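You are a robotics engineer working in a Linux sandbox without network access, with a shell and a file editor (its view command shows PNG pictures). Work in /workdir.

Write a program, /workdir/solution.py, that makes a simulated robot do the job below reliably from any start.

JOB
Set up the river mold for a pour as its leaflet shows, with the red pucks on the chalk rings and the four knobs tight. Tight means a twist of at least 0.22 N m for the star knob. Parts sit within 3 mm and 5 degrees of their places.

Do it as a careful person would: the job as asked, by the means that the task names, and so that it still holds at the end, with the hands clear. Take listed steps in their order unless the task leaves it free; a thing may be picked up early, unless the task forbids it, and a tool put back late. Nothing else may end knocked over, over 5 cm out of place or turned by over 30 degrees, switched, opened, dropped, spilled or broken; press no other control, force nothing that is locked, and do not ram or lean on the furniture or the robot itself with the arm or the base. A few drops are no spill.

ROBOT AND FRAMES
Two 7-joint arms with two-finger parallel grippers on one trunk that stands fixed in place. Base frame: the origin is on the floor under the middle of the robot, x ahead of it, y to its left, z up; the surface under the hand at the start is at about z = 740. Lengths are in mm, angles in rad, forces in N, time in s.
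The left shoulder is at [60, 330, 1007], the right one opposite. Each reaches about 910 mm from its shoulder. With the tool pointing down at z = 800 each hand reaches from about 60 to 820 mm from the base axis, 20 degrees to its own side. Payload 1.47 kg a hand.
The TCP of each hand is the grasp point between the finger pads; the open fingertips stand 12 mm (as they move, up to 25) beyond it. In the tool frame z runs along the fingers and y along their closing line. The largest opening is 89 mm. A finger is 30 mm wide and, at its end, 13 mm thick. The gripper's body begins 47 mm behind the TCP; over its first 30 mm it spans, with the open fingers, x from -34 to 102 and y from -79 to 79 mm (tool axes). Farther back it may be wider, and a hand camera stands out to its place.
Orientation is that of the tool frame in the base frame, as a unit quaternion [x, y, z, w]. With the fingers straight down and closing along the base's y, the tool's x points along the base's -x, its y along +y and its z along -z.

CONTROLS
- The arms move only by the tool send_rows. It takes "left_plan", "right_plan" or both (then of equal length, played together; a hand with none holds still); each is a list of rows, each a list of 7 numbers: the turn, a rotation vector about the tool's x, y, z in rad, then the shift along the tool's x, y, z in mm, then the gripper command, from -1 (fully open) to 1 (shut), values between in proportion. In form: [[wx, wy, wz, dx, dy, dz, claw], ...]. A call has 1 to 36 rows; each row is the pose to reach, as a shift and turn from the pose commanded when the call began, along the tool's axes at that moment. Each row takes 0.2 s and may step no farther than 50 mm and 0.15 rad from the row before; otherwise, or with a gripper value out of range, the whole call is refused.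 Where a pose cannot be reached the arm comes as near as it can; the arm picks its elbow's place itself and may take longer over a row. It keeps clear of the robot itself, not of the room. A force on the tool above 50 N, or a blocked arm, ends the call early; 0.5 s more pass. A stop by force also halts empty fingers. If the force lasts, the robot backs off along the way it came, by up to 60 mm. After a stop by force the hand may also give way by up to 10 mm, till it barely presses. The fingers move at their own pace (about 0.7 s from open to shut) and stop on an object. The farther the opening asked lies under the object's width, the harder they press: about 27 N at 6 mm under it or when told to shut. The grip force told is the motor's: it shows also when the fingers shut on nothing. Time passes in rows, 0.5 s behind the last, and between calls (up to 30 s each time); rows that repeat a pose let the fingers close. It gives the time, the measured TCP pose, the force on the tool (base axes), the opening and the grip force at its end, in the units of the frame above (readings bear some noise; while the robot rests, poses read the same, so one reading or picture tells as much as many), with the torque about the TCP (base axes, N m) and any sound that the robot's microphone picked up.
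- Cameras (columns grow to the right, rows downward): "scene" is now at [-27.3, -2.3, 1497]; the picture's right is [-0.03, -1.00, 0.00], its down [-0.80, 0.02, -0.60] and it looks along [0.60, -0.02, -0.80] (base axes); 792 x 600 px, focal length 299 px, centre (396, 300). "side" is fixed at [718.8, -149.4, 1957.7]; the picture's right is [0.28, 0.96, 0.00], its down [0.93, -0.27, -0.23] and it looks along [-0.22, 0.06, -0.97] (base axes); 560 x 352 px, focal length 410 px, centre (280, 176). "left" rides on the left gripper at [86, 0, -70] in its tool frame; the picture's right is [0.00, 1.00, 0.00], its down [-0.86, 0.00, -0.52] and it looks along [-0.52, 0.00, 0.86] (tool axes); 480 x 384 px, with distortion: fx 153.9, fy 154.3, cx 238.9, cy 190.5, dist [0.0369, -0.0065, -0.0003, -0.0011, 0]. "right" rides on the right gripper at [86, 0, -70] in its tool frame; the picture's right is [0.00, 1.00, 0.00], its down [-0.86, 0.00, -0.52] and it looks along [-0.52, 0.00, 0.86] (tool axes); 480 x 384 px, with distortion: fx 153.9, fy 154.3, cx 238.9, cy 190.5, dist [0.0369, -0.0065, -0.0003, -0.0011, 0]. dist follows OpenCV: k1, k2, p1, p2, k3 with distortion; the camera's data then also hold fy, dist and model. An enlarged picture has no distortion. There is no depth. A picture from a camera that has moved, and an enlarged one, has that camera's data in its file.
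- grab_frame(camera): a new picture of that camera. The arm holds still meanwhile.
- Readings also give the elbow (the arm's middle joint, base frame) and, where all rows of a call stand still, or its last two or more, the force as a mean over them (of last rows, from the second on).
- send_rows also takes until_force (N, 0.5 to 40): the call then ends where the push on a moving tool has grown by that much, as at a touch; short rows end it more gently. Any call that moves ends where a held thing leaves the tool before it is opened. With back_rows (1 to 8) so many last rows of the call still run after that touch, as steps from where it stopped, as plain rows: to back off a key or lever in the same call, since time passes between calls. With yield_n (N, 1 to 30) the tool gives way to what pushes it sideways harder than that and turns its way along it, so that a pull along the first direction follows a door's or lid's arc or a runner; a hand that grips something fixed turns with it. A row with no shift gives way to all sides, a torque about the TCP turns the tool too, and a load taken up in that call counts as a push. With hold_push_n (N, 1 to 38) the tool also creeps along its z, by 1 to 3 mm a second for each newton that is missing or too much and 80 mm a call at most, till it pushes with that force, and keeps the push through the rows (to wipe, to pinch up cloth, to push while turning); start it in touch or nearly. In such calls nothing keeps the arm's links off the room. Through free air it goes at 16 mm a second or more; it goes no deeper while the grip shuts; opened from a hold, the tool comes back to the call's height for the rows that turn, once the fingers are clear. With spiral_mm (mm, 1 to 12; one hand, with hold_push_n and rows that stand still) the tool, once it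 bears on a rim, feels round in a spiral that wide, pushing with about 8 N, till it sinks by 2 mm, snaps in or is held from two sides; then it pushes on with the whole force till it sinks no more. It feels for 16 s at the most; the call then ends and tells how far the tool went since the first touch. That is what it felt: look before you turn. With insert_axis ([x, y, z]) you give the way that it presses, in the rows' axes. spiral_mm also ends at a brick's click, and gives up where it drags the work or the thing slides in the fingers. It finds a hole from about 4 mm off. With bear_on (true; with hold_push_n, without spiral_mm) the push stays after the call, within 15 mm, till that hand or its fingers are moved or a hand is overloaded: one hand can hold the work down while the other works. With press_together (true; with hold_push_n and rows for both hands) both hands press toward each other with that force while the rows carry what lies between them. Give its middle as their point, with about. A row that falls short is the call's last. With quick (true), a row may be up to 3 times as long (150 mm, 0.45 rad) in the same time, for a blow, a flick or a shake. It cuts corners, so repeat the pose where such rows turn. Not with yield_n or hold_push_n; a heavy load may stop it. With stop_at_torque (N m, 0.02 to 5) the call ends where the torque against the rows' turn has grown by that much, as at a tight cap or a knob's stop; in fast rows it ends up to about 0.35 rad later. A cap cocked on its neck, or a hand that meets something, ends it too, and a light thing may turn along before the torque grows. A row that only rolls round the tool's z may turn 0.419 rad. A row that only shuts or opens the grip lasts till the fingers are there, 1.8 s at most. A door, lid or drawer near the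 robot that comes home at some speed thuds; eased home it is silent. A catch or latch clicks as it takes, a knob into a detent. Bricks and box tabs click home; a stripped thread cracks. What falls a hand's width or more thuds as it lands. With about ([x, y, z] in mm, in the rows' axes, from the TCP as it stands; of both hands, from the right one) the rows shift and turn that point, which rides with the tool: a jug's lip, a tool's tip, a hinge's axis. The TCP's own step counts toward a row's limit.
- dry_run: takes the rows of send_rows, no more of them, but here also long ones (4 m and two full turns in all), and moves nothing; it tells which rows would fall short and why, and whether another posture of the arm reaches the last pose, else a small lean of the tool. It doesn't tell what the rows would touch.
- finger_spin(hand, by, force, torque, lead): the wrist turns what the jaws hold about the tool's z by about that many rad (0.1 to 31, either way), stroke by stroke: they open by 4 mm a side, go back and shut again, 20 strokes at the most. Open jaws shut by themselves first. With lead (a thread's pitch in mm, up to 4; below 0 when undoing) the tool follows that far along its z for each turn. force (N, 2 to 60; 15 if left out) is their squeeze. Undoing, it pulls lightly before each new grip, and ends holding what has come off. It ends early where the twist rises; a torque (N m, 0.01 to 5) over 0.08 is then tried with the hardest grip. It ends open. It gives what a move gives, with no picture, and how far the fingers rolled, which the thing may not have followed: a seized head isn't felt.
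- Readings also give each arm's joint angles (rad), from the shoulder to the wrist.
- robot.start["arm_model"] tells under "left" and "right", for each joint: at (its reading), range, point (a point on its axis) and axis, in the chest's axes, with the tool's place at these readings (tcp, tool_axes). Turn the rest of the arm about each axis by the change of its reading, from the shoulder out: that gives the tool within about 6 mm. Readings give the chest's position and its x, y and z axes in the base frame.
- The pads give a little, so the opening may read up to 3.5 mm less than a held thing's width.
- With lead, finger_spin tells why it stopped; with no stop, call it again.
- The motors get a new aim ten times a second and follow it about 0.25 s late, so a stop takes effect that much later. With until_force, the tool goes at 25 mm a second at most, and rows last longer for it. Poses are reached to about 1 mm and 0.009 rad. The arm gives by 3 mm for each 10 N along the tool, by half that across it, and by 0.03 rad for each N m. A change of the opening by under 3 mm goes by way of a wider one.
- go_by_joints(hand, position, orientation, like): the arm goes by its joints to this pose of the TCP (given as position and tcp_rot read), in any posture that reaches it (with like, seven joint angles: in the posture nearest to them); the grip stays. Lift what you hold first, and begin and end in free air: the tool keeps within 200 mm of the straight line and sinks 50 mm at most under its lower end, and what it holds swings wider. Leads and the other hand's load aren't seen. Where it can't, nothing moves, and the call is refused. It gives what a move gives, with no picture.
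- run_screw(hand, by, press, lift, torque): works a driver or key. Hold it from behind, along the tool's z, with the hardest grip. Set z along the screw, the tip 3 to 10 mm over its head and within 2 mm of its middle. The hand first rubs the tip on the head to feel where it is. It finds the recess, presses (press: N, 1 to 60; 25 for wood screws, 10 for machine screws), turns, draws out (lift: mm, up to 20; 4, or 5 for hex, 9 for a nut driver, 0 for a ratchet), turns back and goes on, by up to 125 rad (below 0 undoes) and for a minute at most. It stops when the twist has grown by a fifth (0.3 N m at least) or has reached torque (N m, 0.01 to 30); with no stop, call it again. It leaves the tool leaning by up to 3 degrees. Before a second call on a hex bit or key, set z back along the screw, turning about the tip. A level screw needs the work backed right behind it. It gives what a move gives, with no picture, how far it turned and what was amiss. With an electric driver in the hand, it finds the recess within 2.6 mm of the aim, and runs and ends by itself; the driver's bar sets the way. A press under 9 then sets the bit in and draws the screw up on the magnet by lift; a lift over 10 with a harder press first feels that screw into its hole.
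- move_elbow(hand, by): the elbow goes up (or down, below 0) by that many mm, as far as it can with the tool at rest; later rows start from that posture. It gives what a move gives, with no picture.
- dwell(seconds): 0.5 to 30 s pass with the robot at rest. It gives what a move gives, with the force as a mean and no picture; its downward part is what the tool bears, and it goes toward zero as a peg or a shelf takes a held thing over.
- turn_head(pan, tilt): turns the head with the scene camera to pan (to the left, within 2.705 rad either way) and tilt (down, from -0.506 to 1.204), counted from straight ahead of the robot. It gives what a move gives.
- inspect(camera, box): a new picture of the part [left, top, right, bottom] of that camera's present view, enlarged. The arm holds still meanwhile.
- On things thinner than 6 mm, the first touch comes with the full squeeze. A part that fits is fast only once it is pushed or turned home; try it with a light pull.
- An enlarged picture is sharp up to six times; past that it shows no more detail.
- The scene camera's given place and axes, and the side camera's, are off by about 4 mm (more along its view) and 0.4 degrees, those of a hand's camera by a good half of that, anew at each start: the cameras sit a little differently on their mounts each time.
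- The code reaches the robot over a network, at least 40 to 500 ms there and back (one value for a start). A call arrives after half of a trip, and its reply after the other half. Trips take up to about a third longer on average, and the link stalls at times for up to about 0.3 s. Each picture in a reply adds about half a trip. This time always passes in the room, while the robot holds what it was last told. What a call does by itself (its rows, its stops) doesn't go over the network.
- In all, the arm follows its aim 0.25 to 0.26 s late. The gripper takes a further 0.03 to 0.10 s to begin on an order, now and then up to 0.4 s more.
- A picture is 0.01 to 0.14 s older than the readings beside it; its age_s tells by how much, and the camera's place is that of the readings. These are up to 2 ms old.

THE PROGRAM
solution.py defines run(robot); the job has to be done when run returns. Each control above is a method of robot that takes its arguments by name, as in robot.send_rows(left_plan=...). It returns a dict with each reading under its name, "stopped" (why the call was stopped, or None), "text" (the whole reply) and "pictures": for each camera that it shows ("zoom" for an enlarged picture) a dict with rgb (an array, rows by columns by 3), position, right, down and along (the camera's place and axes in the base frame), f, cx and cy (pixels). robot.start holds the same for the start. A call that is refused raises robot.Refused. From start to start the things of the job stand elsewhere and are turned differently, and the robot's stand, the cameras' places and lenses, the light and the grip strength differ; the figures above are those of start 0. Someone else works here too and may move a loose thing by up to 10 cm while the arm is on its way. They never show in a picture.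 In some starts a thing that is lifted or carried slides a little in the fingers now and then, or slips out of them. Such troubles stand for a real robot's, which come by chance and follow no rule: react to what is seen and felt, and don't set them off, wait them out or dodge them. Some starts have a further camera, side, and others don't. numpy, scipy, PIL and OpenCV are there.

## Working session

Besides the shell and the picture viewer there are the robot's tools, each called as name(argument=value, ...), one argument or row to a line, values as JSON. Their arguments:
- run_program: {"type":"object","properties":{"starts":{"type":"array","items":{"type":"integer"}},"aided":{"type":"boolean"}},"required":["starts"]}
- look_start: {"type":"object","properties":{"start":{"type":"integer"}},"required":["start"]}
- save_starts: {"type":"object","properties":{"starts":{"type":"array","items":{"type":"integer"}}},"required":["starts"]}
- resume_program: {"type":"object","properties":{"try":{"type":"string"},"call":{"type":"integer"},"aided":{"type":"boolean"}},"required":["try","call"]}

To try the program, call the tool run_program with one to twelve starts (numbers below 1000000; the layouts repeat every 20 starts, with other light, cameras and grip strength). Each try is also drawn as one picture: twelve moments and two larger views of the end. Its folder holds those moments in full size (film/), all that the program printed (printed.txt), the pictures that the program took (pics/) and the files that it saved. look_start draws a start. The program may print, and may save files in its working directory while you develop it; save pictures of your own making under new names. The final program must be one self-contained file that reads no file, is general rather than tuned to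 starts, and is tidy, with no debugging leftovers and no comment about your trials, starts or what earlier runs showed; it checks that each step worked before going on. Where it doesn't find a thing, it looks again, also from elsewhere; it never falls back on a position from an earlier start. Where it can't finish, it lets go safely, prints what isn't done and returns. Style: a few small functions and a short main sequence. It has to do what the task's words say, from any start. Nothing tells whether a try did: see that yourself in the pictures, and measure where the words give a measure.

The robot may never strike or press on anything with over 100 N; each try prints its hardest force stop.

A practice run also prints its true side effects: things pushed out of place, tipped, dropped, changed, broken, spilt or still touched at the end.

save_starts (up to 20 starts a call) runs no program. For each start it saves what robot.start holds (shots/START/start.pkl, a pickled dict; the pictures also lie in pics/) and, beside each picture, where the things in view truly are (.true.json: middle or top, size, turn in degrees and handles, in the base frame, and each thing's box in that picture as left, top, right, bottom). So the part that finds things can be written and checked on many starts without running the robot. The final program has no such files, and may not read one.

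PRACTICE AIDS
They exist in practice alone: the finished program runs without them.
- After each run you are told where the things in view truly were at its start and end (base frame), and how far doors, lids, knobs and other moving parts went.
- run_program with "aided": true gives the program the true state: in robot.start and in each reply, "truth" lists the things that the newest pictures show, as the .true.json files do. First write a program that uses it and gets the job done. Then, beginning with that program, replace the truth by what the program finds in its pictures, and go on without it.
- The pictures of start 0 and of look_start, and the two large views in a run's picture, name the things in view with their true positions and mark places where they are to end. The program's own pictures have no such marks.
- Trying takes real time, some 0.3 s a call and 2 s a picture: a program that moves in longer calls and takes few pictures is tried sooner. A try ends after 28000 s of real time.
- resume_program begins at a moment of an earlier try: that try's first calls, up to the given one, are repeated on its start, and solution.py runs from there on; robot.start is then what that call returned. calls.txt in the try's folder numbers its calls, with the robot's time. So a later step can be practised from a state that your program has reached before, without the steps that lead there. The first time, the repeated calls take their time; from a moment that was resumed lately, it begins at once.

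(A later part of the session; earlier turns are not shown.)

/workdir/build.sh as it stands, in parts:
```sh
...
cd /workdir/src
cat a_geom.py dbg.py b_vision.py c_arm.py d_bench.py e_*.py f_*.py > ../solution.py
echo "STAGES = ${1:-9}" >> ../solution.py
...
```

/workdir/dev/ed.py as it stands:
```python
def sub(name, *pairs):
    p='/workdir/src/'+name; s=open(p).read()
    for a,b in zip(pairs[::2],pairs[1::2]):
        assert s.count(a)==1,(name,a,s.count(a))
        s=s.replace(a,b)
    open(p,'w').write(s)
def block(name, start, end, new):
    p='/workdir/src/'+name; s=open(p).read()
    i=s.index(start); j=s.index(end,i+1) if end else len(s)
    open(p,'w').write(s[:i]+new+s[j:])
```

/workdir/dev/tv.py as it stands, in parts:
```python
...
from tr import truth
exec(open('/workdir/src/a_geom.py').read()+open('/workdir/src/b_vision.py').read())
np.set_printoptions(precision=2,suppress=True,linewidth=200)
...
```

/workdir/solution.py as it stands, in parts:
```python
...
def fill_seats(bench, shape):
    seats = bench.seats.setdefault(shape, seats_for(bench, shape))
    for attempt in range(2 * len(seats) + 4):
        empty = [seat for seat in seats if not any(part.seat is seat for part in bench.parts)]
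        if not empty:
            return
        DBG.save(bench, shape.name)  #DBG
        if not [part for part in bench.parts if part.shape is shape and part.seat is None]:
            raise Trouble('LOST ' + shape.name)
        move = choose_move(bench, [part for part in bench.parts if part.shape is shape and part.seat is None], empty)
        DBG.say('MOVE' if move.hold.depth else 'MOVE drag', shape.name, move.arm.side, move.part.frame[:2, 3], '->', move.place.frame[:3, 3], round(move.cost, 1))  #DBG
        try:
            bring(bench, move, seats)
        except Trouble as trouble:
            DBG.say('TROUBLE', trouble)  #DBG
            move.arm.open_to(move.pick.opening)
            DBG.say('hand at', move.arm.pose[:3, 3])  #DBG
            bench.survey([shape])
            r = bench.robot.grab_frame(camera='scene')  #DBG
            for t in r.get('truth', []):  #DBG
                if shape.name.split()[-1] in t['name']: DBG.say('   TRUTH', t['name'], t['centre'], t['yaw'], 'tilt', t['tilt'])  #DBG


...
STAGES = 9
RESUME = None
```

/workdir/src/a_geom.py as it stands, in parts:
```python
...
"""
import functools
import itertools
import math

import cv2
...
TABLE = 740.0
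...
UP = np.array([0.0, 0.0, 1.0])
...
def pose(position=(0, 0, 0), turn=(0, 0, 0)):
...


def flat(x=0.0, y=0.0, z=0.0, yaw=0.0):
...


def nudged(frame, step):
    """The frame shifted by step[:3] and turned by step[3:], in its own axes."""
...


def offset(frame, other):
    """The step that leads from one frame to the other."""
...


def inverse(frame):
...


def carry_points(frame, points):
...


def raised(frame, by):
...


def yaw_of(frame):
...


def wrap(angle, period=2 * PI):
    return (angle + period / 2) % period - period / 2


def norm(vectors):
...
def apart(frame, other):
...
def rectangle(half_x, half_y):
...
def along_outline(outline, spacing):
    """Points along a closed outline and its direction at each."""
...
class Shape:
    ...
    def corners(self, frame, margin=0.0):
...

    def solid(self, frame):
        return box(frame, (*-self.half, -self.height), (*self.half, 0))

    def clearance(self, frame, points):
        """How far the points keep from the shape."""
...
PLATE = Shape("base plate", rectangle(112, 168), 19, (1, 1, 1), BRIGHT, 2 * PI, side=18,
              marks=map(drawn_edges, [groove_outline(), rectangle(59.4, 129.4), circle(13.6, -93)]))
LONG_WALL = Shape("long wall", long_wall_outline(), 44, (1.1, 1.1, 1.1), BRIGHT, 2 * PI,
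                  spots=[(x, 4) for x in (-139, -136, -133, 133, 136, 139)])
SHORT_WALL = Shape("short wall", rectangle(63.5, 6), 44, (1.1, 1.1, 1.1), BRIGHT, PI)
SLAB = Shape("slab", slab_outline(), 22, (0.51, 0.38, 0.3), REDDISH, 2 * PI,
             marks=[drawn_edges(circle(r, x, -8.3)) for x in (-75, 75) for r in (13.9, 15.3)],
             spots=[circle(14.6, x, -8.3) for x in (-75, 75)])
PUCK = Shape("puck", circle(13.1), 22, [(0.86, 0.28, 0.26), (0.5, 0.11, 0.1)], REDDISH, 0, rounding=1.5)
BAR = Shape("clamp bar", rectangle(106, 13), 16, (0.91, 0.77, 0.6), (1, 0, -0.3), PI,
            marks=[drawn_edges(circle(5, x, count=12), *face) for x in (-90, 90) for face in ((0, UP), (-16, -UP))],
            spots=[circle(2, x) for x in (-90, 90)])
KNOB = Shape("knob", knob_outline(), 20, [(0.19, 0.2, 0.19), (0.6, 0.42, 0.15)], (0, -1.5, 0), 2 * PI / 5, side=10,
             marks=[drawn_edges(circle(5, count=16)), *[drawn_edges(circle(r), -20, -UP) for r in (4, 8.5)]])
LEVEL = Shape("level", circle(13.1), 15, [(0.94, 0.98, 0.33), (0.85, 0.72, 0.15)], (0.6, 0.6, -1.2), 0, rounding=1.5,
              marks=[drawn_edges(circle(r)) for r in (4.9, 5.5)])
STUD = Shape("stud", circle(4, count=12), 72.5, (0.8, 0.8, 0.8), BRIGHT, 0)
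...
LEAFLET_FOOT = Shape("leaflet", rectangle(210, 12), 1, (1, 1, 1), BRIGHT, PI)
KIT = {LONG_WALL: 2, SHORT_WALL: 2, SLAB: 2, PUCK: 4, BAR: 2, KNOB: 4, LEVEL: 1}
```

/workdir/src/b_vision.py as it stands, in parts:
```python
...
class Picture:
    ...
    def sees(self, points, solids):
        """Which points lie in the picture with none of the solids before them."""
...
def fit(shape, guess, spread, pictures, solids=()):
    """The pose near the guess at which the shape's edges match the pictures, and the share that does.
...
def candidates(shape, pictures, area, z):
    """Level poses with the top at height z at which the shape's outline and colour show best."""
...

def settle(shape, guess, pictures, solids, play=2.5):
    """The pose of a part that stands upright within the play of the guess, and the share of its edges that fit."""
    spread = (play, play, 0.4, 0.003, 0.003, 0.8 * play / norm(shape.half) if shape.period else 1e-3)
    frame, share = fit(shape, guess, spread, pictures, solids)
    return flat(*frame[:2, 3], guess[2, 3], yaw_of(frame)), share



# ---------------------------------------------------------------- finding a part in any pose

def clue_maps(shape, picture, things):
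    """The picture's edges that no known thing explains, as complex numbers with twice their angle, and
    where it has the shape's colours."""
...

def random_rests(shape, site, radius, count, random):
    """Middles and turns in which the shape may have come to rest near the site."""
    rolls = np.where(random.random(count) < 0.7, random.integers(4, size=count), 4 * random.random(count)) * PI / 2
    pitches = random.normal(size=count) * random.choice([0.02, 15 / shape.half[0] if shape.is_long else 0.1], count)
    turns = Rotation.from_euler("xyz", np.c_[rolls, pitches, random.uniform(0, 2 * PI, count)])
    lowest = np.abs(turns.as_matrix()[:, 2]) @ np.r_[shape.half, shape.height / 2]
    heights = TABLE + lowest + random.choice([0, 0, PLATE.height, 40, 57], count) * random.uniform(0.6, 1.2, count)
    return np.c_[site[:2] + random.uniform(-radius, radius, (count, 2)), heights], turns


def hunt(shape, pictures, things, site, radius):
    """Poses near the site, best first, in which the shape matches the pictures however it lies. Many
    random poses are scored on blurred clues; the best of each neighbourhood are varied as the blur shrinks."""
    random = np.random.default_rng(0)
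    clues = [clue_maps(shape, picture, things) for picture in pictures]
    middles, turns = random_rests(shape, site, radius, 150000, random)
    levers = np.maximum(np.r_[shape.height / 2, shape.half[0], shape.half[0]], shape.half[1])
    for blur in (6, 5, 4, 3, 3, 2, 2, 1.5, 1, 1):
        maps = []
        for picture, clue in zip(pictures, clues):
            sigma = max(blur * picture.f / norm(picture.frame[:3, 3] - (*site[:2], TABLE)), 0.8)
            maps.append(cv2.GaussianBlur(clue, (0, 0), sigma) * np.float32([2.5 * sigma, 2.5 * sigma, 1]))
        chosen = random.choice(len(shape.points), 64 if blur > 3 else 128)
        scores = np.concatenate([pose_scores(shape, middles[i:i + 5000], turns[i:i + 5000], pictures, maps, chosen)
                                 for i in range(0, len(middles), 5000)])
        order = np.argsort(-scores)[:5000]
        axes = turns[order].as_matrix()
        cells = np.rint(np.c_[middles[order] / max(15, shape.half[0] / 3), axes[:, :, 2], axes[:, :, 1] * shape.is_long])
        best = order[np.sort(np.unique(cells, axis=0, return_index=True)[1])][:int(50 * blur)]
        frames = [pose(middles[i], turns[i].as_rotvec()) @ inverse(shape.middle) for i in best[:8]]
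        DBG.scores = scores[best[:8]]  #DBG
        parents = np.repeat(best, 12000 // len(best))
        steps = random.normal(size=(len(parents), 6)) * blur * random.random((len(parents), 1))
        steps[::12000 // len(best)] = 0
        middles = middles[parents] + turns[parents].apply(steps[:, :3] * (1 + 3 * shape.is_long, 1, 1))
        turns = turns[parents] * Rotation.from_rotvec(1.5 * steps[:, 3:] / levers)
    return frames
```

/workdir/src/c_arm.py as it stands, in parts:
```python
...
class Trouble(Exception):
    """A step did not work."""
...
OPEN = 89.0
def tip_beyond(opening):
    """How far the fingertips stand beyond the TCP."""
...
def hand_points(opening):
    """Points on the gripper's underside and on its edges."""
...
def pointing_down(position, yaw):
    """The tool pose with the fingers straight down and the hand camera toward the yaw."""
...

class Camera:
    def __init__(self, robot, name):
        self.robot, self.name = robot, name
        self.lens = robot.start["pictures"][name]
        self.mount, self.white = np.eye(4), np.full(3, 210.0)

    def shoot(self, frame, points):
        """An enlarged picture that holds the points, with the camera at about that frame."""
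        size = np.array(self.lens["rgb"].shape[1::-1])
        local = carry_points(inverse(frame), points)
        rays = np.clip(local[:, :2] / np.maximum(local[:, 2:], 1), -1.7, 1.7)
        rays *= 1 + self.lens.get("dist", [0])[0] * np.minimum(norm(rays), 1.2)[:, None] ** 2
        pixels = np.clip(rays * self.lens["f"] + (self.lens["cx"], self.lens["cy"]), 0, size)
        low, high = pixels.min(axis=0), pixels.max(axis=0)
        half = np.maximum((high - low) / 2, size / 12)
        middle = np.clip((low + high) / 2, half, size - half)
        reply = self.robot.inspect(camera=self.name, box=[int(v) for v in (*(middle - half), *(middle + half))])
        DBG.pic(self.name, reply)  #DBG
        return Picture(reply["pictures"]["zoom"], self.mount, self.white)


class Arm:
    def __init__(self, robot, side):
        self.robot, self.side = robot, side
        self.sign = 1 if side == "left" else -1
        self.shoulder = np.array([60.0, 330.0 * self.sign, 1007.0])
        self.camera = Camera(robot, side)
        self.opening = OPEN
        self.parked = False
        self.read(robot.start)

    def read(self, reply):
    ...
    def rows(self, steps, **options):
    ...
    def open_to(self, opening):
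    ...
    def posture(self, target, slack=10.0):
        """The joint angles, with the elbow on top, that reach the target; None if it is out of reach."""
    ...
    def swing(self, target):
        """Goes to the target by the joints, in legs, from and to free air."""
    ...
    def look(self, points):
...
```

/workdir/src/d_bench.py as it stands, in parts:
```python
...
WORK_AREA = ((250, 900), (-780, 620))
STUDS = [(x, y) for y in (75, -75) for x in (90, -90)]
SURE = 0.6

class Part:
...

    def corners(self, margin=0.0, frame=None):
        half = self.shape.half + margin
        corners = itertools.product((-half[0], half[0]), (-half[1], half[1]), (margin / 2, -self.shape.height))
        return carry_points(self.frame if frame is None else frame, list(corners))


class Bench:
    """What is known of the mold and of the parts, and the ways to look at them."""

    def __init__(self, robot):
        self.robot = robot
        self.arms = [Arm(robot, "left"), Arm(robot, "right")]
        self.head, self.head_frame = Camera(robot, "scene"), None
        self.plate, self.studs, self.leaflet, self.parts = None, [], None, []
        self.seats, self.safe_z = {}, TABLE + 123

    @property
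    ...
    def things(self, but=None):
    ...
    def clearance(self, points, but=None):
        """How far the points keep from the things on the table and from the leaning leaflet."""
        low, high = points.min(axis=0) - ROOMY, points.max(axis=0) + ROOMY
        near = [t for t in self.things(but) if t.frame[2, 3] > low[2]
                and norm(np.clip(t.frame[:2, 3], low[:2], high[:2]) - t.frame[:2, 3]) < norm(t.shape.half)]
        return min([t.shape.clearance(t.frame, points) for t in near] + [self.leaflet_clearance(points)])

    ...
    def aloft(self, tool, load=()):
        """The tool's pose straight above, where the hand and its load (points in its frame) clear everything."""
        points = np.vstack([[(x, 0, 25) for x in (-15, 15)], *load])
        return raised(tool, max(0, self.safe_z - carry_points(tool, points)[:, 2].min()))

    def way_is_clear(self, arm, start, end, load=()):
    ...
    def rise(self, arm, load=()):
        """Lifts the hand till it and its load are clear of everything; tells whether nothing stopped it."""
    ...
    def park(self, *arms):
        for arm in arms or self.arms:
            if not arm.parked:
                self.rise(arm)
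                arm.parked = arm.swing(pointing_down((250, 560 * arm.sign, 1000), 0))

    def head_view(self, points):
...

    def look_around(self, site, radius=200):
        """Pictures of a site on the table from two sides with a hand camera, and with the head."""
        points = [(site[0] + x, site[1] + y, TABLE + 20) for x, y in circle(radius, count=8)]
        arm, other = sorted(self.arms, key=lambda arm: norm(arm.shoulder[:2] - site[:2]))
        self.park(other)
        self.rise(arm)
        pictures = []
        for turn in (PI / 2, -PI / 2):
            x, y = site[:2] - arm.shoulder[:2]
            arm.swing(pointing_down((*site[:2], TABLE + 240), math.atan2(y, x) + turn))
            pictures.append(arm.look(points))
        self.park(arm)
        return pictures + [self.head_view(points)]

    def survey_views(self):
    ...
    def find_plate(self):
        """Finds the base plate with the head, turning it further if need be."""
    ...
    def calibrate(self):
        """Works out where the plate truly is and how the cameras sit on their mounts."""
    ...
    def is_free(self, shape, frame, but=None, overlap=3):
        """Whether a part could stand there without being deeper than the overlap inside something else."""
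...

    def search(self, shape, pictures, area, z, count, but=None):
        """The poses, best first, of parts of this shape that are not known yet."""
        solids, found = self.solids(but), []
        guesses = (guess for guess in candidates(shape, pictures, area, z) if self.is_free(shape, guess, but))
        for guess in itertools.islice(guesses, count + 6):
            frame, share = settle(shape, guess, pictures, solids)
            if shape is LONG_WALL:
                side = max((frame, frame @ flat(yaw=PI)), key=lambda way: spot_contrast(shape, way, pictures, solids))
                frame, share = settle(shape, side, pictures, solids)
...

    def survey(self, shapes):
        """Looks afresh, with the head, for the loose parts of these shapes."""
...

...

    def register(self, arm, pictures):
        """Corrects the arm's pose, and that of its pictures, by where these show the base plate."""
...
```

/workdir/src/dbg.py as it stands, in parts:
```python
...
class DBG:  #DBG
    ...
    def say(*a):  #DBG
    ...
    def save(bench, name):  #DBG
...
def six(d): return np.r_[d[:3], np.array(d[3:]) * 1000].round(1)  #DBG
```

View /workdir/dev/a.png

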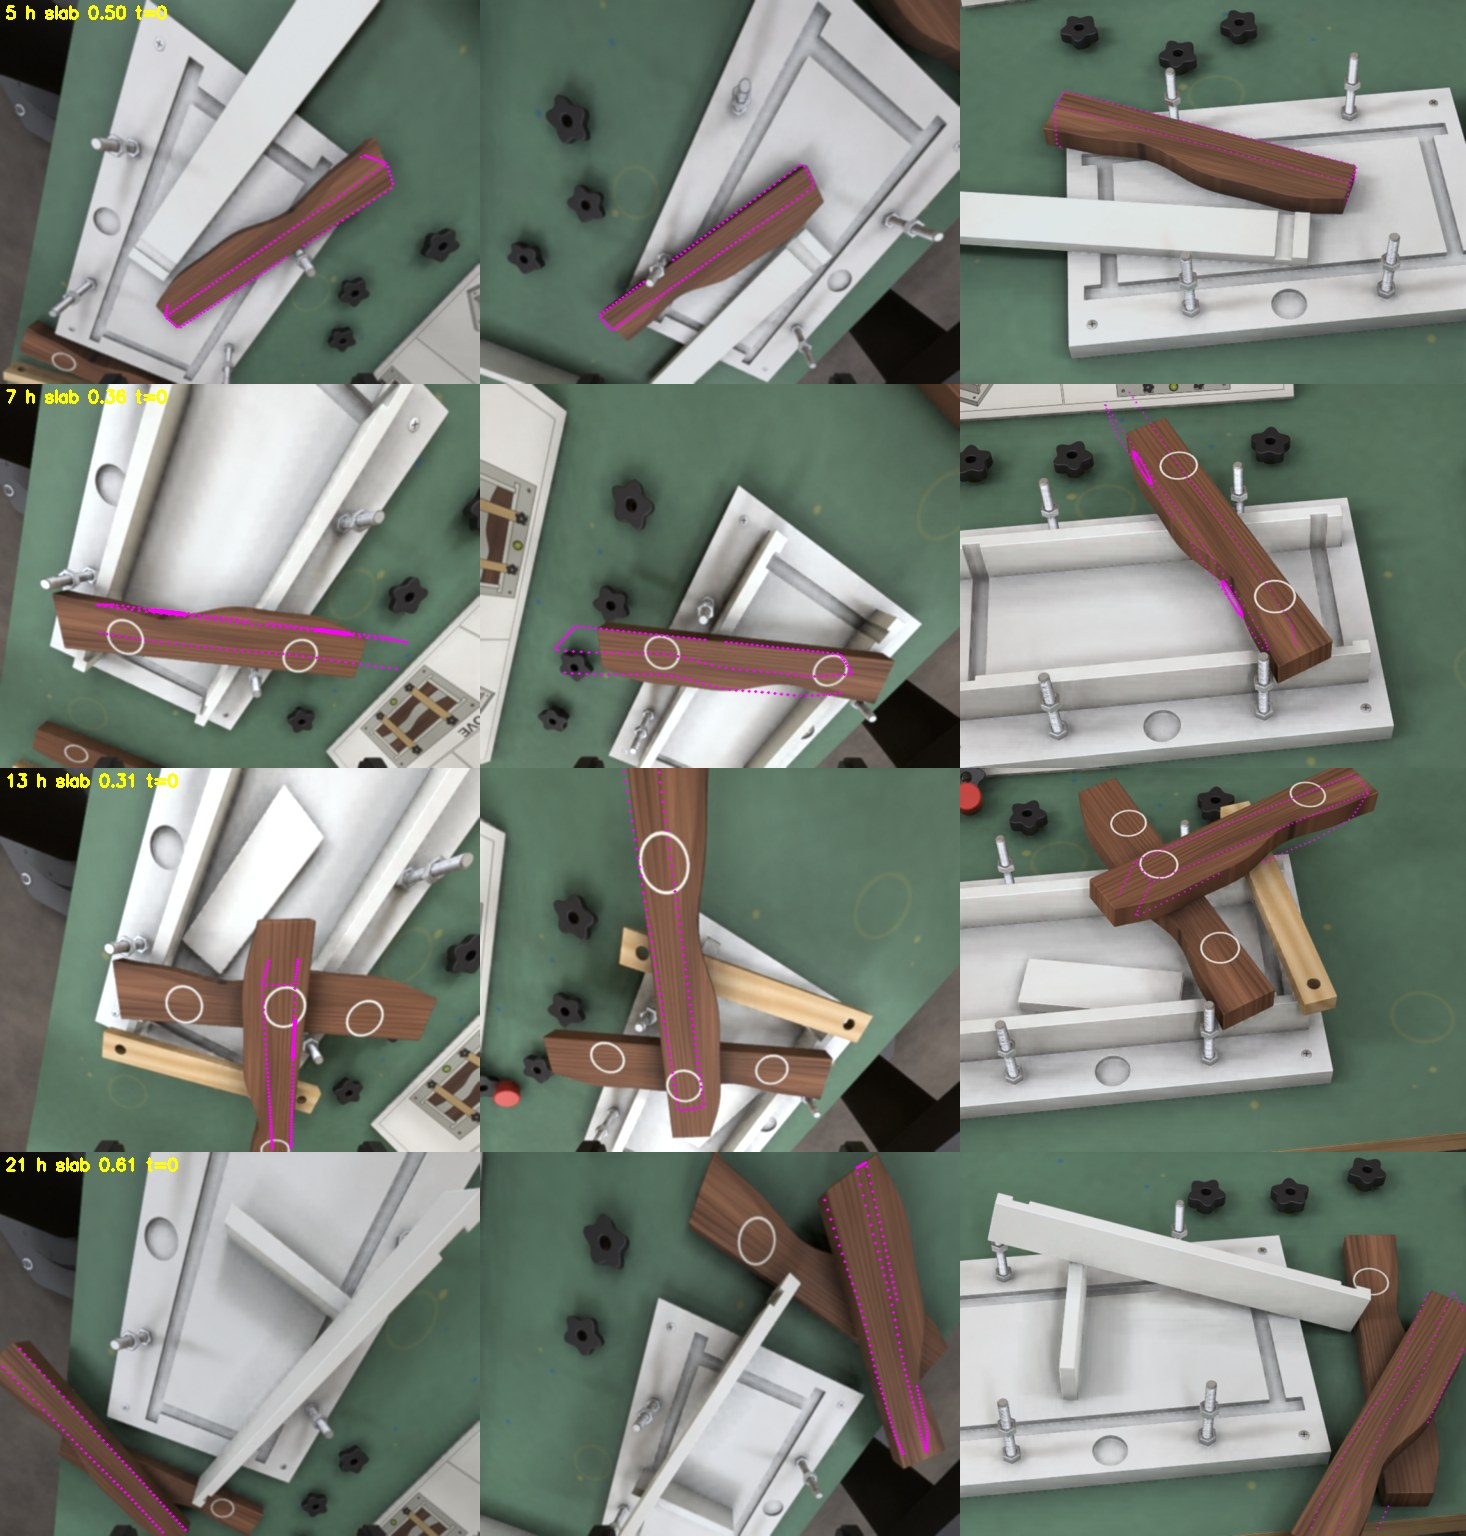

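```bash
cd /workdir; cp -r src /tmp/src_ctx3; cat > src/e_1plan.py <<'E'


# ---------------------------------------------------------------- choosing a move

GROOVE, POCKET, WALL_TOP, THREAD = 6.0, 5.5, 38.0, 7.0
SLAB_GAP = 17.5
LEANS = (0.25, 0.5, 0.75, 0.9)
MEETING = (430, 0, TABLE + 190)


class Seat:
    """A place for a part. It is let go at the landing; the last entry mm of its way there are narrow."""

    def __init__(self, frame, entry=0.0, shift=(0, 0, 0), play=(3, 3, 5)):
        self.frame, self.entry, self.landing, self.play = frame, entry, frame @ pose(shift), np.array(play)

    def has(self, part, slack=1.0):
        """Whether the part is in this place."""
        shift = carry_points(inverse(self.frame), part.frame[:3, 3])
        turn = wrap(yaw_of(part.frame) - yaw_of(self.frame), part.shape.period) if part.shape.is_long else 0
        return norm(shift / self.play) < slack and max(abs(turn), tilt_of(part.frame)) < 0.06


def seats_for(bench, shape):
    """Where the leaflet shows the parts of this shape."""
    mold, sides = bench.mold, (1, -1)
    if shape is LONG_WALL:
        return [Seat(mold @ flat(66 * s, 0, WALL_TOP, s * PI / 2), GROOVE) for s in sides]
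    if shape is SHORT_WALL:
        return [Seat(mold @ flat(0, 136 * s, WALL_TOP), shape.height) for s in sides]
    if shape is SLAB:
        return [Seat(mold @ flat(36.4 * s, 0, 22, s * PI / 2), WALL_TOP, (0, SLAB_GAP, 0), (2.8, 1.5, 6)) for s in sides]
    if shape is PUCK:
        slabs = [nudged(part.seat.frame, offset(part.seat.frame, part.frame) * (0.5, 0.5, 0, 0, 0, 0.5))
                 for part in bench.parts if part.shape is SLAB]
        return [Seat(slab @ flat(x, -8.3, 22), WALL_TOP - 22, play=(2, 2, 6)) for slab in slabs for x in (75, -75)]
    if shape is BAR:
        return [Seat(mold @ flat(0, 75 * s, 60), STUD.height - 44) for s in sides]
    if shape is KNOB:
        return [Seat(mold @ flat(x, y, 80), STUD.height - 60 - THREAD, (0, 0, THREAD), (5, 5, 5)) for x, y in STUDS]
    return [Seat(mold @ flat(-93, 0, shape.height - POCKET), POCKET - 2.5, (0, 0, 2.5))]


class Hold:
    """A way to grip a part: the fingertips' pose in its frame, its width there, and how deep they reach."""

    def __init__(self, tips, width, depth, cost=0.0):
        self.tool, self.width, self.depth, self.cost = tips @ pose((0, 0, -tip_beyond(width))), width, depth, cost


def top_hold(width, depth, x=0.0, y=0.0, yaw=0.0, lean=0.0, cost=0.0):
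    tips = flat(x, y, -depth, yaw) @ pose((11 * math.sin(lean), 0, 15 * math.sin(lean)), (PI, 0, 0))
    return Hold(tips @ pose(turn=(0, lean, 0)), width, depth, cost + 8 * lean)


def holds_for(shape, lean=0.0):
    """Holds from the top. A lean is for far parts, and for the level, so that the knuckles pass the knobs."""
    def depth(upright):
        return min(shape.height - 3, 28) if lean else upright

    if shape in (LONG_WALL, SHORT_WALL):
        return [top_hold(12, depth(24), x, 0, yaw, lean, abs(x) / 12) for x in (0, 15, -15, 30, -30) for yaw in (0, PI)]
    if shape is SLAB:
        return [top_hold(width, depth(deep), x, width / 2 - 23.4, yaw, lean, abs(x) / 30 + (17 - deep) / 3)
                for x, width in ((30, 46.7), (42, 46.5), (56, 46.4), (-36, 37), (-44, 35))
                for yaw in (0, PI) for deep in (17, 12)]
    if shape is BAR:
        return [top_hold(26, depth(12.5), x, lean=lean, cost=abs(x) / 12) for x in (0, 20, -20, 40, -40)]
    if shape is KNOB:
        return [top_hold(35, depth(13), yaw=yaw, lean=lean) for yaw in np.arange(6) * PI / 15]
    if shape is PUCK:
        return [top_hold(26, depth(13), x, lean=lean, cost=abs(x) / 3) for x in (0, 4, -4)]
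    return [top_hold(26, 10.5, lean=lean or 0.43)]


def touches_for(shape):
    """Holds that only bear on the part's top, to drag it."""
    return [top_hold(50 * shape.is_long, 0, yaw=yaw) for yaw in (PI / 2, -PI / 2)]


def side_holds(shape):
    """Holds on a long part that lies on its side; they leave its middle to the other hand."""
    depth = min(2 * shape.half[1] - 3, 20)
    return [Hold(shape.middle @ pose((x, side * (shape.half[1] - depth), 0), (side * PI / 2, 0, 0)) @ flat(yaw=yaw),
                 shape.height, depth) for x in (45, -45) for side in (1, -1) for yaw in (0, PI)]


def turning_holds(shape, leans):
    """Holds on the middle of a round part, about which the hand turns it up."""
    return [Hold(shape.middle @ flat(yaw=yaw) @ pose(turn=(PI, 0, 0)) @ pose(turn=(0, lean, 0)) @ pose((0, 0, past)),
                 holds_for(shape)[0].width, 22, (5 - past) / 2)
            for yaw in np.arange(0, shape.period or 0.1, 0.32) for lean in leans for past in (5, 3, 1.5, 0)]


def same_ways(shape, frame):
    """The poses in which the shape looks as it does in this one."""
    ways = [frame @ flat(yaw=yaw) for yaw in np.arange(0, 2 * PI - 0.01, shape.period or PI / 18)]
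    return ways + [shape.flipped(way) for way in ways if shape in TWO_FACED and tilt_of(frame) > 1]


class Stance:
    """An arm's hold on a part at one place, with the opening at which the fingers pass and what it costs."""

    def __init__(self, bench, arm, part, frame, hold, plays):
        self.arm, self.frame, self.hold, self.cost = arm, frame, hold, math.inf
        self.tool = frame @ hold.tool
        joints = arm.posture(raised(self.tool, 35), 9) if self.tool[2, 2] < -0.45 else None
        if joints is None or abs(joints[6]) > PI - 0.4:
            return
        self.roll = joints[6]
        for play in plays:
            points = carry_points(self.tool, hand_points(hold.width + 2 * play))
            room = bench.clearance(points, part) if points[:, 2].min() > TABLE + 1.5 else 0
            cost = 4 * max(0, 5 - min(room, play)) ** 2 / 9 + max(0, 10 - room) / 10
            if room > 1 and cost < self.cost:
                self.cost, self.opening = cost, hold.width + 2 * play
        self.cost += 0.5 * (arm.posture(raised(self.tool, 60), 35) is None) + 5 * abs(self.tool[2, 1])


class Move:
    """Takes a part from one stance to another: at a seat, at a free spot, or (with no seat) by the other hand."""

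    def __init__(self, part, pick, place, seat):
        self.part, self.pick, self.place, self.seat = part, pick, place, seat
        self.arm, self.hold, self.in_hand = pick.arm, pick.hold, None
        facing = place.tool[0, 0] if part.shape not in (LONG_WALL, SLAB) else 1
        self.cost = pick.cost + place.cost + self.hold.cost + 0.25 * abs(pick.roll - place.roll) + 0.7 * (1 - facing)

    @property
    def load(self):
        return self.part.shape.corners(inverse(self.hold.tool))


def stances(bench, arm, part, frame, hold, plays=(7, 5, 3)):
    """The arm's stances with this hold on a part in this pose."""
    found = [Stance(bench, arm, part, way, hold, plays) for way in same_ways(part.shape, frame)]
    return [stance for stance in found if stance.cost < math.inf]


def moves_to(bench, parts, seats, holds):
    """The moves, best first, that take one of the parts to one of the seats."""
    moves = []
    for arm, hold in itertools.product(bench.arms, holds):
        picks = [(part, pick) for part in parts for pick in stances(bench, arm, part, part.frame, hold)]
        for seat in seats if picks else ():
            for place in stances(bench, arm, parts[0], seat.landing, hold, (2.6,)):
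                moves += [Move(part, pick, place, seat) for part, pick in picks
                          if hold.depth or abs(wrap(yaw_of(pick.frame) - yaw_of(place.frame))) < 0.15]
    return sorted(moves, key=lambda move: move.cost)


def free_spots(bench, part):
    """Places in and around the mold where the part can stand for a while with room about it."""
    shape, spots = part.shape, []
    if shape in (LONG_WALL, SHORT_WALL):
        spots += [(0, y, 0, yaw) for y in ((0,) if shape is LONG_WALL else (-50, 0, 50)) for yaw in (PI / 2, -PI / 2)]
    spots += [(x, y * side, -PLATE.height, yaw) for x in (-70, 0, 70) for y in (225, 290) for side in (1, -1)
              for yaw in ((0, PI / 2, PI) if shape.is_long else (0,))]
    for x, y, z, yaw in spots:
        frame = bench.mold @ flat(x, y, z + shape.height, yaw)
        around = along_outline(rectangle(*shape.half + 8), 6)[0]
        if bench.clearance(carry_points(frame, np.c_[around, np.full(len(around), 12 - shape.height)]), part) > 10 \
                and bench.is_free(shape, frame, part):
            yield Seat(frame)


def spots_beside(bench, part):
    """Places nearby to which the part can be dragged."""
    for angle in np.arange(8) * PI / 4:
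        for distance in (8, 16, 24, 32, 40):
            frame = flat(distance * math.cos(angle), distance * math.sin(angle)) @ part.frame
            if not bench.is_free(part.shape, frame, part, -3):
                break
            if distance in (24, 40):
                yield Seat(frame)


def useful(bench, part, spots, seats):
    """The spots, best first, from which the part can go on to one of the seats."""
    home, costs = part.frame, {}
    for spot in list(spots):
        part.frame = spot.frame
        onward = moves_to(bench, [part], seats, holds_for(part.shape))
        if onward:
            costs[spot] = onward[0].cost
    part.frame = home
    return sorted(costs, key=costs.get)


def offers(bench, part):
    """Moves that hold out a long part which lies on its side, so that its top faces the other hand."""
    for arm, hold in itertools.product(bench.arms, side_holds(part.shape)):
        frame = pose(MEETING, (-arm.sign * PI / 4, 0, 0)) @ pointing_down((0, 0, 0), 0) @ inverse(hold.tool)
        for pick in stances(bench, arm, part, part.frame, hold) if tilt_of(frame) < 1 else ():
            yield Move(part, pick, Stance(bench, arm, part, frame, hold, (7,)), None)


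def turns_up(bench, part, spots):
    """Moves that set a fallen round part upright, or on its side if it lies on its top."""
    shape = part.shape
    if tilt_of(part.frame) < 2.2:
        spots = [Seat(spot.frame, shift=(0, 0, 6)) for spot in spots[:4]]
        return moves_to(bench, [part], spots, turning_holds(shape, (-0.6, -0.3, 0, 0.3, 0.6, 0.9, 1.05)))
    spots = [Seat(flat(*spot.frame[:2, 3], TABLE + shape.half[0] + 4, yaw) @ pose(turn=(0, tilt, 0))
                  @ inverse(shape.middle)) for spot in spots[:2] for yaw in np.arange(4) * PI / 2 for tilt in (1.5, 1.75)]
    return moves_to(bench, [part], spots, turning_holds(shape, (2.5, 2.65, 2.8)))


def detours(bench, part, seats):
    """Lists of moves, the plainest first, that bring the part to where a hand can take it to a seat."""
    shape, spots = part.shape, useful(bench, part, free_spots(bench, part), seats)
    if has_toppled(part):
        yield list(offers(bench, part)) if shape.is_long else turns_up(bench, part, spots)
    yield moves_to(bench, [part], spots, holds_for(shape))
    if shape not in (LONG_WALL, SHORT_WALL) and tilt_of(part.frame) < 0.1:
        for spot in useful(bench, part, spots_beside(bench, part), seats + spots[:2]):
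            yield moves_to(bench, [part], [spot], touches_for(shape))
    for lean in LEANS:
        yield moves_to(bench, [part], spots, holds_for(shape, lean))


def has_toppled(part):
    return tilt_of(part.frame) > (0.7 if part.shape.is_long else 0.1)


def choose_move(bench, parts, seats):
    """The best next move for one of the parts; after setbacks, not always the same one."""
    shape = parts[0].shape
    if shape is SLAB:
        for part, seat in itertools.product(parts, seats):
            if Seat(seat.frame, play=(8, 25, 8)).has(part):
                for move in moves_to(bench, [part], [Seat(seat.frame, shift=(0, -2.5, 0))], touches_for(SLAB)):
                    return move
    direct = moves_to(bench, [part for part in parts if not has_toppled(part)], seats, holds_for(shape))
    for moves in itertools.chain([direct], *[detours(bench, part, seats) for part in parts]):
        for move in sorted(moves, key=lambda move: move.cost + bench.setbacks[shape] * random.random()):
            load = move.load
            if bench.way_is_clear(move.arm, bench.aloft(move.pick.tool, load), bench.aloft(move.place.tool, load), load):
                return move
    raise Trouble(f"no hand finds a way to bring a {shape.name} to its place")
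E
cat > src/e_2handle.py <<'E'


# ---------------------------------------------------------------- handling a part

TWIST, PITCH = 0.32, 1.25


def travel(bench, arm, target, load=()):
    """Takes the hand up and over to above the target, with the other hand out of the way."""
    bench.park(*[other for other in bench.arms if other is not arm])
    above = bench.aloft(target, load)
    if not bench.rise(arm, load):
        raise Trouble("a hand was stopped as it rose")
    if not len(load) and not bench.way_is_clear(arm, arm.pose, above):
        bench.park(arm)
    if not arm.swing(above):
        raise Trouble("a hand was stopped on its way")


def sight(bench, arm, part, play):
    """Makes sure, with the hand camera, that the part is still where it was seen."""
    picture = arm.look(part.corners(8 + 3 * play))
    frame, share = settle(part.shape, part.frame, [picture], bench.solids(part), play)
    DBG.fit('sight', part.shape, frame, share, [picture], bench.solids(part))  #DBG
    DBG.say('sight', part.shape.name, round(share, 2), six(offset(part.frame, frame)), DBG.k)  #DBG
    if share < (0.3 if has_toppled(part) else 0.45):
        raise Trouble(f"a {part.shape.name} is not where it was")
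    part.frame = frame


def holding(move):
    return move.arm.opening == 0 and abs(move.arm.width - move.hold.width + 1) < 5


def grasp(bench, move):
    """Brings the fingers round the part, from above it, and shuts them."""
    arm, part, hold = move.arm, move.part, move.hold
    part.frame = move.pick.frame
    arm.open_to(move.pick.opening + 6)
    sight(bench, arm, part, 3.0)
    arm.move(backed(part.frame @ hold.tool, hold.depth + 8), until_force=5)
    sight(bench, arm, part, 1.5)
    arm.open_to(move.pick.opening)
    arm.move(part.frame @ hold.tool, until_force=4)
    DBG.say('at grasp', six(offset(part.frame @ hold.tool, arm.pose)))  #DBG
    if arm.stopped and offset(arm.pose, part.frame @ hold.tool)[2] > 3:
        raise Trouble(f"the fingers did not get down to a {part.shape.name}")
    arm.open_to(0)
    DBG.say('width', arm.width)  #DBG
    arm.task, move.in_hand = move, inverse(hold.tool)
    if not holding(move):
        raise Trouble(f"the fingers missed a {part.shape.name}")


def pick_up(bench, move):
    travel(bench, move.arm, backed(move.pick.tool, move.hold.depth + 8))
    grasp(bench, move)
    if not move.arm.move(raised(move.arm.pose, 25), pace=8):
        raise Trouble(f"a {move.part.shape.name} did not come along with the hand")


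def measure(bench, arm, part, anchor, play):
    """Fits the part to pictures of the hand camera and the head; the anchor gives the guess of its pose."""
    shape, part.frame = part.shape, anchor()
    pictures = [arm.look(bench.plate.corners(8)), arm.look(part.corners(14))]
    bench.register(arm, pictures)
    pictures = [pictures[1], bench.head_view(part.corners(14))]
    size, fits = shape.half[0], []
    for play, yaw in [(play, 0), (5, 0)] + [(3, -0.42), (3, 0.42)] * (shape is KNOB):
        turns = (0.0007, play / size, 0.4 * play / size) if shape.is_long else (0.002, 0.002, 0.04 * play * shape.period + 0.001)
        fits.append(fit(shape, anchor() @ flat(yaw=yaw), (play, play, play, *turns), pictures, bench.solids(part)))
    part.frame, share = max(fits, key=lambda entry: entry[1] + 0.05 * (entry is fits[0]))
    DBG.fit('watch', part.shape, part.frame, share, pictures, bench.solids(part))  #DBG
    DBG.note = f'{fits[0][1]:.2f} {share:.2f} moved {six(offset(anchor(), part.frame))} {DBG.k}'  #DBG
    return share


def watch(bench, move, play=1.0):
    """Measures how the part sits in the fingers; gives the height of its highest point over its landing."""
    arm, part = move.arm, move.part
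    if not holding(move):
        raise Trouble(f"a {part.shape.name} has slipped from the fingers")
    measure(bench, arm, part, lambda: arm.pose @ move.in_hand, play)
    DBG.say('watch', DBG.note, 'off', six(offset(move.place.frame, part.frame)))  #DBG
    move.in_hand = inverse(arm.pose) @ part.frame
    if not part.shape.is_long:
        part.frame = part.frame @ flat(yaw=offset(part.frame, move.place.frame)[5] * (tilt_of(part.frame) < 0.1))
    return (part.corners()[:, 2] - part.shape.corners(move.place.frame)[:, 2]).max()


def steer(move, height, pace=25.0):
    """Brings the held part to that height over its landing, or as far as it goes without a push."""
    move.arm.move(raised(move.place.frame, height) @ inverse(move.in_hand), pace, until_force=4)


def jiggle(move):
    """Bears lightly on the held part and moves it about its place, so that it finds its way in."""
    arm, frame, size = move.arm, move.part.frame, move.part.shape.half[0]
    level = raised(move.place.frame, frame[2, 3] - move.place.frame[2, 3])
    turns = np.arange(1, 31) / 30
    sway = 1.5 * np.sin(turns * PI) ** 0.5
    poses = [level @ flat(r * math.cos(a), r * math.sin(a), 0, min(r / size, 0.015) * math.sin(0.6 * a))
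             for r, a in zip(sway, turns * 8 * PI)]
    arm.rows([offset(arm.pose, way @ inverse(move.in_hand)) for way in poses], hold_push_n=3.5,
             insert_axis=(-arm.pose[2, :3]).tolist())


def insert(bench, move):
    """Lowers the held part from above its seat into it; tells whether it went in."""
    for attempt in range(3):
        if attempt:
            jiggle(move)
            watch(bench, move)
        steer(move, -2, pace=3 if move.seat.entry < 20 else 25)
        if watch(bench, move) < (min(2.6, move.seat.entry / 2) or 6):
            return True
    return False


def set_down(bench, move):
    """Carries the held part to its landing. Nothing guides a puck, so it is aimed again till it is on its ring."""
    is_aimed = move.part.shape is PUCK and move.seat.entry
    travel(bench, move.arm, move.place.tool, move.load)
    watch(bench, move, 2)
    for attempt in range(4):
        heights = [move.seat.entry + 6] * (not is_aimed or not attempt) + [4] * bool(is_aimed)
        for height in heights:
            steer(move, height)
            watch(bench, move)
        if insert(bench, move) and (not is_aimed or apart(move.part.frame, move.place.frame) < 1 + attempt / 4):
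            return
    raise Trouble(f"a {move.part.shape.name} does not go into its place")


def let_go(move):
    arm = move.arm
    arm.open_to(move.place.opening)
    arm.task = None
    arm.move(backed(arm.pose, move.hold.depth + 12), pace=8)
    arm.move(raised(arm.pose, 25))


def hand_over(bench, offer, seats):
    """Gives the held part to the other hand, which takes it from the top; gives that hand's move."""
    giver, part = offer.arm, offer.part
    travel(bench, giver, offer.place.tool, offer.load)
    part.frame = giver.pose @ offer.in_hand
    for places in (seats, list(free_spots(bench, part))):
        for move in moves_to(bench, [part], places, holds_for(part.shape)):
            if move.arm is not giver and abs(move.pick.tool[0, 3] - giver.pose[0, 3]) > 55:
                move.arm.swing(backed(move.pick.tool, 160))
                move.arm.move(backed(move.pick.tool, 80))
                grasp(bench, move)
                let_go(offer)
                giver.move(backed(giver.pose, 80))
                return move
    raise Trouble(f"the other hand cannot take over a {part.shape.name}")


def drag(bench, move):
    """Draws a part along with the fingertips on its top."""
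    arm, part, hold = move.arm, move.part, move.hold
    part.frame = move.pick.frame
    travel(bench, arm, move.pick.tool)
    arm.open_to(hold.width)
    arm.move(raised(part.frame @ hold.tool, 25), until_force=4)
    sight(bench, arm, part, 2.0)
    arm.move(raised(part.frame @ hold.tool, -3), until_force=3)
    step = offset(arm.pose, move.place.frame @ inverse(part.frame) @ arm.pose) * (1, 1, 0, 0, 0, 1)
    arm.rows([np.zeros(6)] * 3 + [step * (i + 1) / 12 for i in range(12)], hold_push_n=6)
    part.frame = move.place.frame
    arm.move(raised(arm.pose, 45), pace=10)


def tighten(move):
    """Screws the held knob down till it resists with the twist asked for."""
    arm = move.arm
    for attempt in range(6):
        arm.read(arm.robot.finger_spin(hand=arm.side, by=31, force=15, torque=TWIST, lead=PITCH))
        arm.opening = arm.width
        DBG.say('spin', arm.pose[:3, 3], arm.stopped)  #DBG
        if arm.stopped:
            break
    if "twist" not in (arm.stopped or ""):
        raise Trouble("a knob does not get tight")


def check(bench, move):
    """Measures where the part has come to rest."""
    part = move.part
    guess = pose(move.seat.frame[:3, 3] - move.seat.landing[:3, 3]) @ part.frame if part.shape is not SLAB else part.frame
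    share = measure(bench, move.arm, part, lambda: guess, 1.5)
    DBG.say('check', DBG.note, 'off', six(offset(move.place.frame, part.frame)), 'at', part.frame[:3, 3])  #DBG
    if share < 0.4 or tilt_of(part.frame) > 1:
        bench.forget(part, part.frame)
E
cat > src/f_main.py <<'E'


# ---------------------------------------------------------------- the job

MOST_MOVES = 60


def bring(bench, move, seats):
    """Carries out a move, and notes it if the part then sits in one of the seats."""
    part = move.part
    if move.hold.depth:
        pick_up(bench, move)
        if move.seat is None:
            move = hand_over(bench, move, seats)
        set_down(bench, move)
        if part.shape is KNOB and move.seat in seats:
            tighten(move)
        let_go(move)
    else:
        drag(bench, move)
    check(bench, move)
    part.seat = next((seat for seat in seats if seat.has(part)), None)


def put_aside(bench, move, origin):
    """Sets a held part down where it came from, or else on a free spot."""
    for spot in (Seat(origin), *free_spots(bench, move.part)):
        for place in stances(bench, move.arm, move.part, spot.frame, move.hold, (2.6,)):
            if spot.frame is not origin or norm(offset(place.frame, move.pick.frame)) < 0.1:
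                move.place, move.seat = place, spot
                return set_down(bench, move)


def recover(bench, move):
    """Empties the hands safely after a trouble, and looks over the table again."""
    for arm in sorted(bench.arms, key=lambda arm: arm is move.arm):
        task = arm.task
        if task and holding(task) and sum(bool(other.task) for other in bench.arms) == 1:
            with contextlib.suppress(Trouble, bench.robot.Refused):
                put_aside(bench, task, move.pick.frame)
        if task:
            let_go(task)
    DBG.say('hand at', move.arm.pose[:3, 3])  #DBG
    bench.forget(move.part, min((arm.pose for arm in bench.arms), key=lambda frame: abs(frame[1, 3] - move.arm.pose[1, 3])))
    bench.survey()


def next_step(bench):
    """The first shape, in the leaflet's order, that has empty seats, and those seats."""
    for shape in KIT:
        if shape not in bench.seats:
            bench.seats[shape] = seats_for(bench, shape)
        empty = [seat for seat in bench.seats[shape] if all(part.seat is not seat for part in bench.parts)]
        if empty:
            return shape, empty
    return None, []


def assemble(bench):
    last = None
    for _ in range(MOST_MOVES):
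        if next_step(bench)[0] is not last and last in (PUCK, LEVEL):
            bench.survey()
        last, seats = next_step(bench)
        if not seats or list(KIT).index(last) >= STAGES:
            return
        DBG.save(bench, last.name)  #DBG
        bench.find(last)
        if not bench.loose(last):
            raise Trouble(f"a {last.name} is not to be found")
        move = choose_move(bench, bench.loose(last), seats)
        DBG.say('MOVE' if move.hold.depth else 'MOVE drag', last.name, move.arm.side, move.part.frame[:3, 3], round(tilt_of(move.part.frame), 2), '->', move.place.frame[:3, 3], round(move.cost, 1))  #DBG
        try:
            bring(bench, move, seats)
        except (Trouble, bench.robot.Refused) as trouble:
            print(f"Trying again: {trouble}.")
            DBG.say('TROUBLE', trouble)  #DBG
            bench.setbacks[last] += 1
            recover(bench, move)
    raise Trouble("too many moves did not work")


def run(robot):
    bench = Bench(robot) if not RESUME else DBG.load(robot, RESUME)
    try:
        if not RESUME:
            bench.find_plate()
            bench.calibrate()
            bench.survey()
            for shape in KIT:
                bench.find(shape)
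        assemble(bench)
    except (Trouble, robot.Refused) as trouble:
        print(f"Stopped: {trouble}.")
        DBG.say('GIVE UP', trouble)  #DBG
    DBG.save(bench, 'end')  #DBG
    bench.park()
    for shape, count in KIT.items():
        placed = sum(part.shape is shape and part.seat is not None for part in bench.parts)
        if placed < count:
            print(f"Not done: {count - placed} of {count} {shape.name}s not in place.")
E
python3 - <<'E'
import sys; sys.path.insert(0,'/workdir/dev')
from ed import *
sub('a_geom.py','import functools\nimport itertools\nimport math\n','import collections\nimport contextlib\nimport functools\nimport itertools\nimport math\nimport random\n',
'def wrap(','def tilt_of(frame):\n    return math.acos(np.clip(frame[2, 2], -1, 1))\n\n\ndef wrap(',
'    def solid(self, frame):','    def flipped(self, frame):\n        """The pose with top and bottom exchanged."""\n        return frame @ pose((0, 0, -self.height), (0, PI, 0))\n\n    def solid(self, frame):',
'KIT = {','TWO_FACED = (LONG_WALL, SHORT_WALL, PUCK, BAR)\nKIT = {')
sub('c_arm.py','class Camera:','''def backed(tool, by):
    """The tool drawn back by that much, as steeply upward as the fingers let it."""
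    way = UP - tool[2, 1] * tool[:3, 1]
    return pose(by * way / norm(way)) @ tool


class Camera:''','''        self.opening = OPEN
        self.parked = False
''','''        self.opening, self.parked, self.task = OPEN, False, None
''')
block('b_vision.py','def settle(','# ---------------------------------------------------------------- finding a part in any pose','''def settle(shape, guess, pictures, solids, play=2.5):
    """The pose of a part that has slid by about the play from the guess, and the share of its edges that fit."""
    upward = np.abs(guess[2, :3])
    turn = 0.8 * play / norm(shape.half) if shape.period or upward[2] < 0.9 else 0
    spread = np.r_[np.maximum(play * np.sqrt(np.abs(1 - upward ** 2)), 0.4), np.maximum(turn * upward, 0.003)]
    frame, share = fit(shape, guess, spread, pictures, solids)
    settled = flat(yaw=yaw_of(frame @ inverse(guess))) @ guess
    settled[:2, 3] = frame[:2, 3]
    return settled, share


''')
s=open('/workdir/src/b_vision.py').read(); i=s.index('def random_rests'); s=s[:i]+s[i:].replace('np.random.default_rng','np.XX').replace('random.','chance.').replace('count, random)','count, chance)').replace('    random = ','    chance = ').replace('150000, random','150000, chance').replace('np.XX','np.random.default_rng'); open('/workdir/src/b_vision.py','w').write(s)
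block('d_bench.py','    def corners(self, margin','class Bench','''    def corners(self, margin=0.0):
        return self.shape.corners(self.frame, margin)


''')
sub('d_bench.py','        self.seats, self.safe_z = {}, TABLE + 123\n','        self.seats, self.last_seen, self.setbacks = {}, {}, collections.Counter()\n',
'self.safe_z -','SAFE_Z -','SURE = 0.6','SAFE_Z = TABLE + 123\nSURE = 0.6',
'''        near = [t for t in self.things(but) if t.frame[2, 3] > low[2]
                and norm(np.clip(t.frame[:2, 3], low[:2], high[:2]) - t.frame[:2, 3]) < norm(t.shape.half)]
''','''        near = [t for t in self.things(but)
                if norm(np.clip(t.frame[:3, 3], low, high) - t.frame[:3, 3]) < math.hypot(*t.shape.half, t.shape.height)]
''')
block('d_bench.py','    def survey(self, shapes)','    def register(','''    def survey(self):
        """Looks over the table with the head: forgets the parts that have gone, and adds those that stand on it."""
        pictures = self.survey_views()
        if self.leaflet is None:
            x, y = self.mold[:2, 3]
            feet = candidates(LEAFLET_FOOT, pictures, ((x + 200, x + 420), (y - 250, y + 250)), TABLE)
            self.leaflet = next((foot @ flat(yaw=PI) for foot in feet if abs(yaw_of(foot) - PI / 2) < 0.4), None)
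        for part in [part for part in self.parts if part.seat is None or part.shape in (SLAB, PUCK, LEVEL)]:
            self.review(part, pictures)
        for shape in KIT:
            self.add_standing(shape, pictures, WORK_AREA)

    def review(self, part, pictures):
        """Notes it if the pictures show that a part has been moved."""
        solids = self.solids(part)
        rim = carry_points(part.frame, np.c_[part.shape.rim.data, np.zeros(part.shape.rim.n)])
        frame, share = settle(part.shape, part.frame, pictures, solids)
        DBG.say('review', part.shape.name, 'seated' if part.seat else 'loose', np.any([picture.sees(rim, solids) for picture in pictures], axis=0).mean().round(2), round(share, 2), six(offset(part.frame, frame)))  #DBG
        if np.any([picture.sees(rim, solids) for picture in pictures], axis=0).mean() > 0.7:
            if share < 0.3:
                self.forget(part, part.frame)
            elif share > SURE and apart(frame, part.frame) > 2.5:
                part.frame, part.seat = frame, None

    def forget(self, part, frame):
        self.parts = [other for other in self.parts if other is not part]
        self.last_seen[part.shape] = frame[:2, 3]

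    def loose(self, shape):
        return [part for part in self.parts if part.shape is shape and part.seat is None]

    def missing(self, shape):
        return KIT[shape] - sum(part.shape is shape for part in self.parts)

    def add_standing(self, shape, pictures, area):
        for frame in self.search(shape, pictures, area) if self.missing(shape) else ():
            if self.missing(shape) and self.is_free(shape, frame):
                self.parts.append(Part(shape, frame))

    def add_fallen(self, shape, pictures, site):
        """Adds a part that lies near the site in any pose, if a closer look bears it out."""
        frame, sureness = locate(shape, pictures, self, site, 220)
        DBG.fit('far', shape, frame, sureness, pictures, self.solids())  #DBG
        if sureness > 0.25:
            site = (frame @ shape.middle)[:2, 3]
            pictures = self.look_around(site, norm(shape.half) + 40)
            frame, sureness = locate(shape, pictures, self, site, 25)
            DBG.fit('near', shape, frame, sureness, pictures, self.solids())  #DBG
            DBG.say('hunted', shape.name, round(sureness, 2), (frame @ shape.middle)[:3, 3], round(tilt_of(frame), 2), DBG.k)  #DBG
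            if sureness > 0.5:
                self.parts.append(Part(shape, frame))

    def find(self, shape):
        """Looks with the hand cameras for parts that the head does not show: where one was last, then all over."""
        last = self.last_seen.get(shape, carry_points(self.mold, (160, 0, 0))[:2])
        sites = sorted(np.array(list(itertools.product((400, 660), (-560, -280, 0, 280, 500))), float), key=lambda site: norm(site - last))
        for site in [last, *sites]:
            if self.missing(shape):
                pictures = self.look_around(site, 220)
                self.add_standing(shape, pictures, site[:, None] + (-220, 220))
            if self.missing(shape):
                self.add_fallen(shape, pictures, site)

''')
block('d_bench.py','    def search(','        for guess in itertools.islice','''    def search(self, shape, pictures, area):
        """The poses, best first, of parts of this shape that stand on the table and are not known yet."""
        solids, found, count = self.solids(), [], self.missing(shape)
        guesses = candidates(shape, pictures, area, TABLE + shape.height)
        guesses = (guess for guess in guesses if self.is_free(shape, guess))
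''')
sub('d_bench.py','def look_around(self, site, radius=200):','def look_around(self, site, radius):','            if not arm.parked:','            if not arm.parked and not arm.task:')
open('/workdir/src/b_vision.py','a').write('''


def locate(shape, pictures, bench, site, radius):
    """The likeliest pose of a part that lies near the site, and how sure that is."""
    levers = np.maximum(np.r_[shape.height / 2, shape.half[0], shape.half[0]], shape.half[1])
    fits = [fit(shape, frame, (2, 2, 2, *1.5 / levers), pictures, bench.solids()) for frame in hunt(shape, pictures, bench.things(), site, radius)]
    frame, share = max(fits, key=lambda entry: entry[1])
    return frame, share
''')
E
./build.sh; sed -i 's/round(move.cost/round(move.cost/; s/{f.^{m.hold.lean}. if m.hold.lean else ..}//' dev/plan.py; grep -n "out.append(f" dev/plan.py
```

```text
1501 ../solution.py
29:                out.append(f'FAIL({shape.name} {parts[0].frame[:2,3]})'); parts[0].seat=free[0]; parts[0].frame=free[0].frame; continue
32:            out.append(f"{m.arm.side[0]}{'' if m.seat in seats else '*'}{'' if m.hold.depth else 'D'}:{m.cost:.0f}")
```

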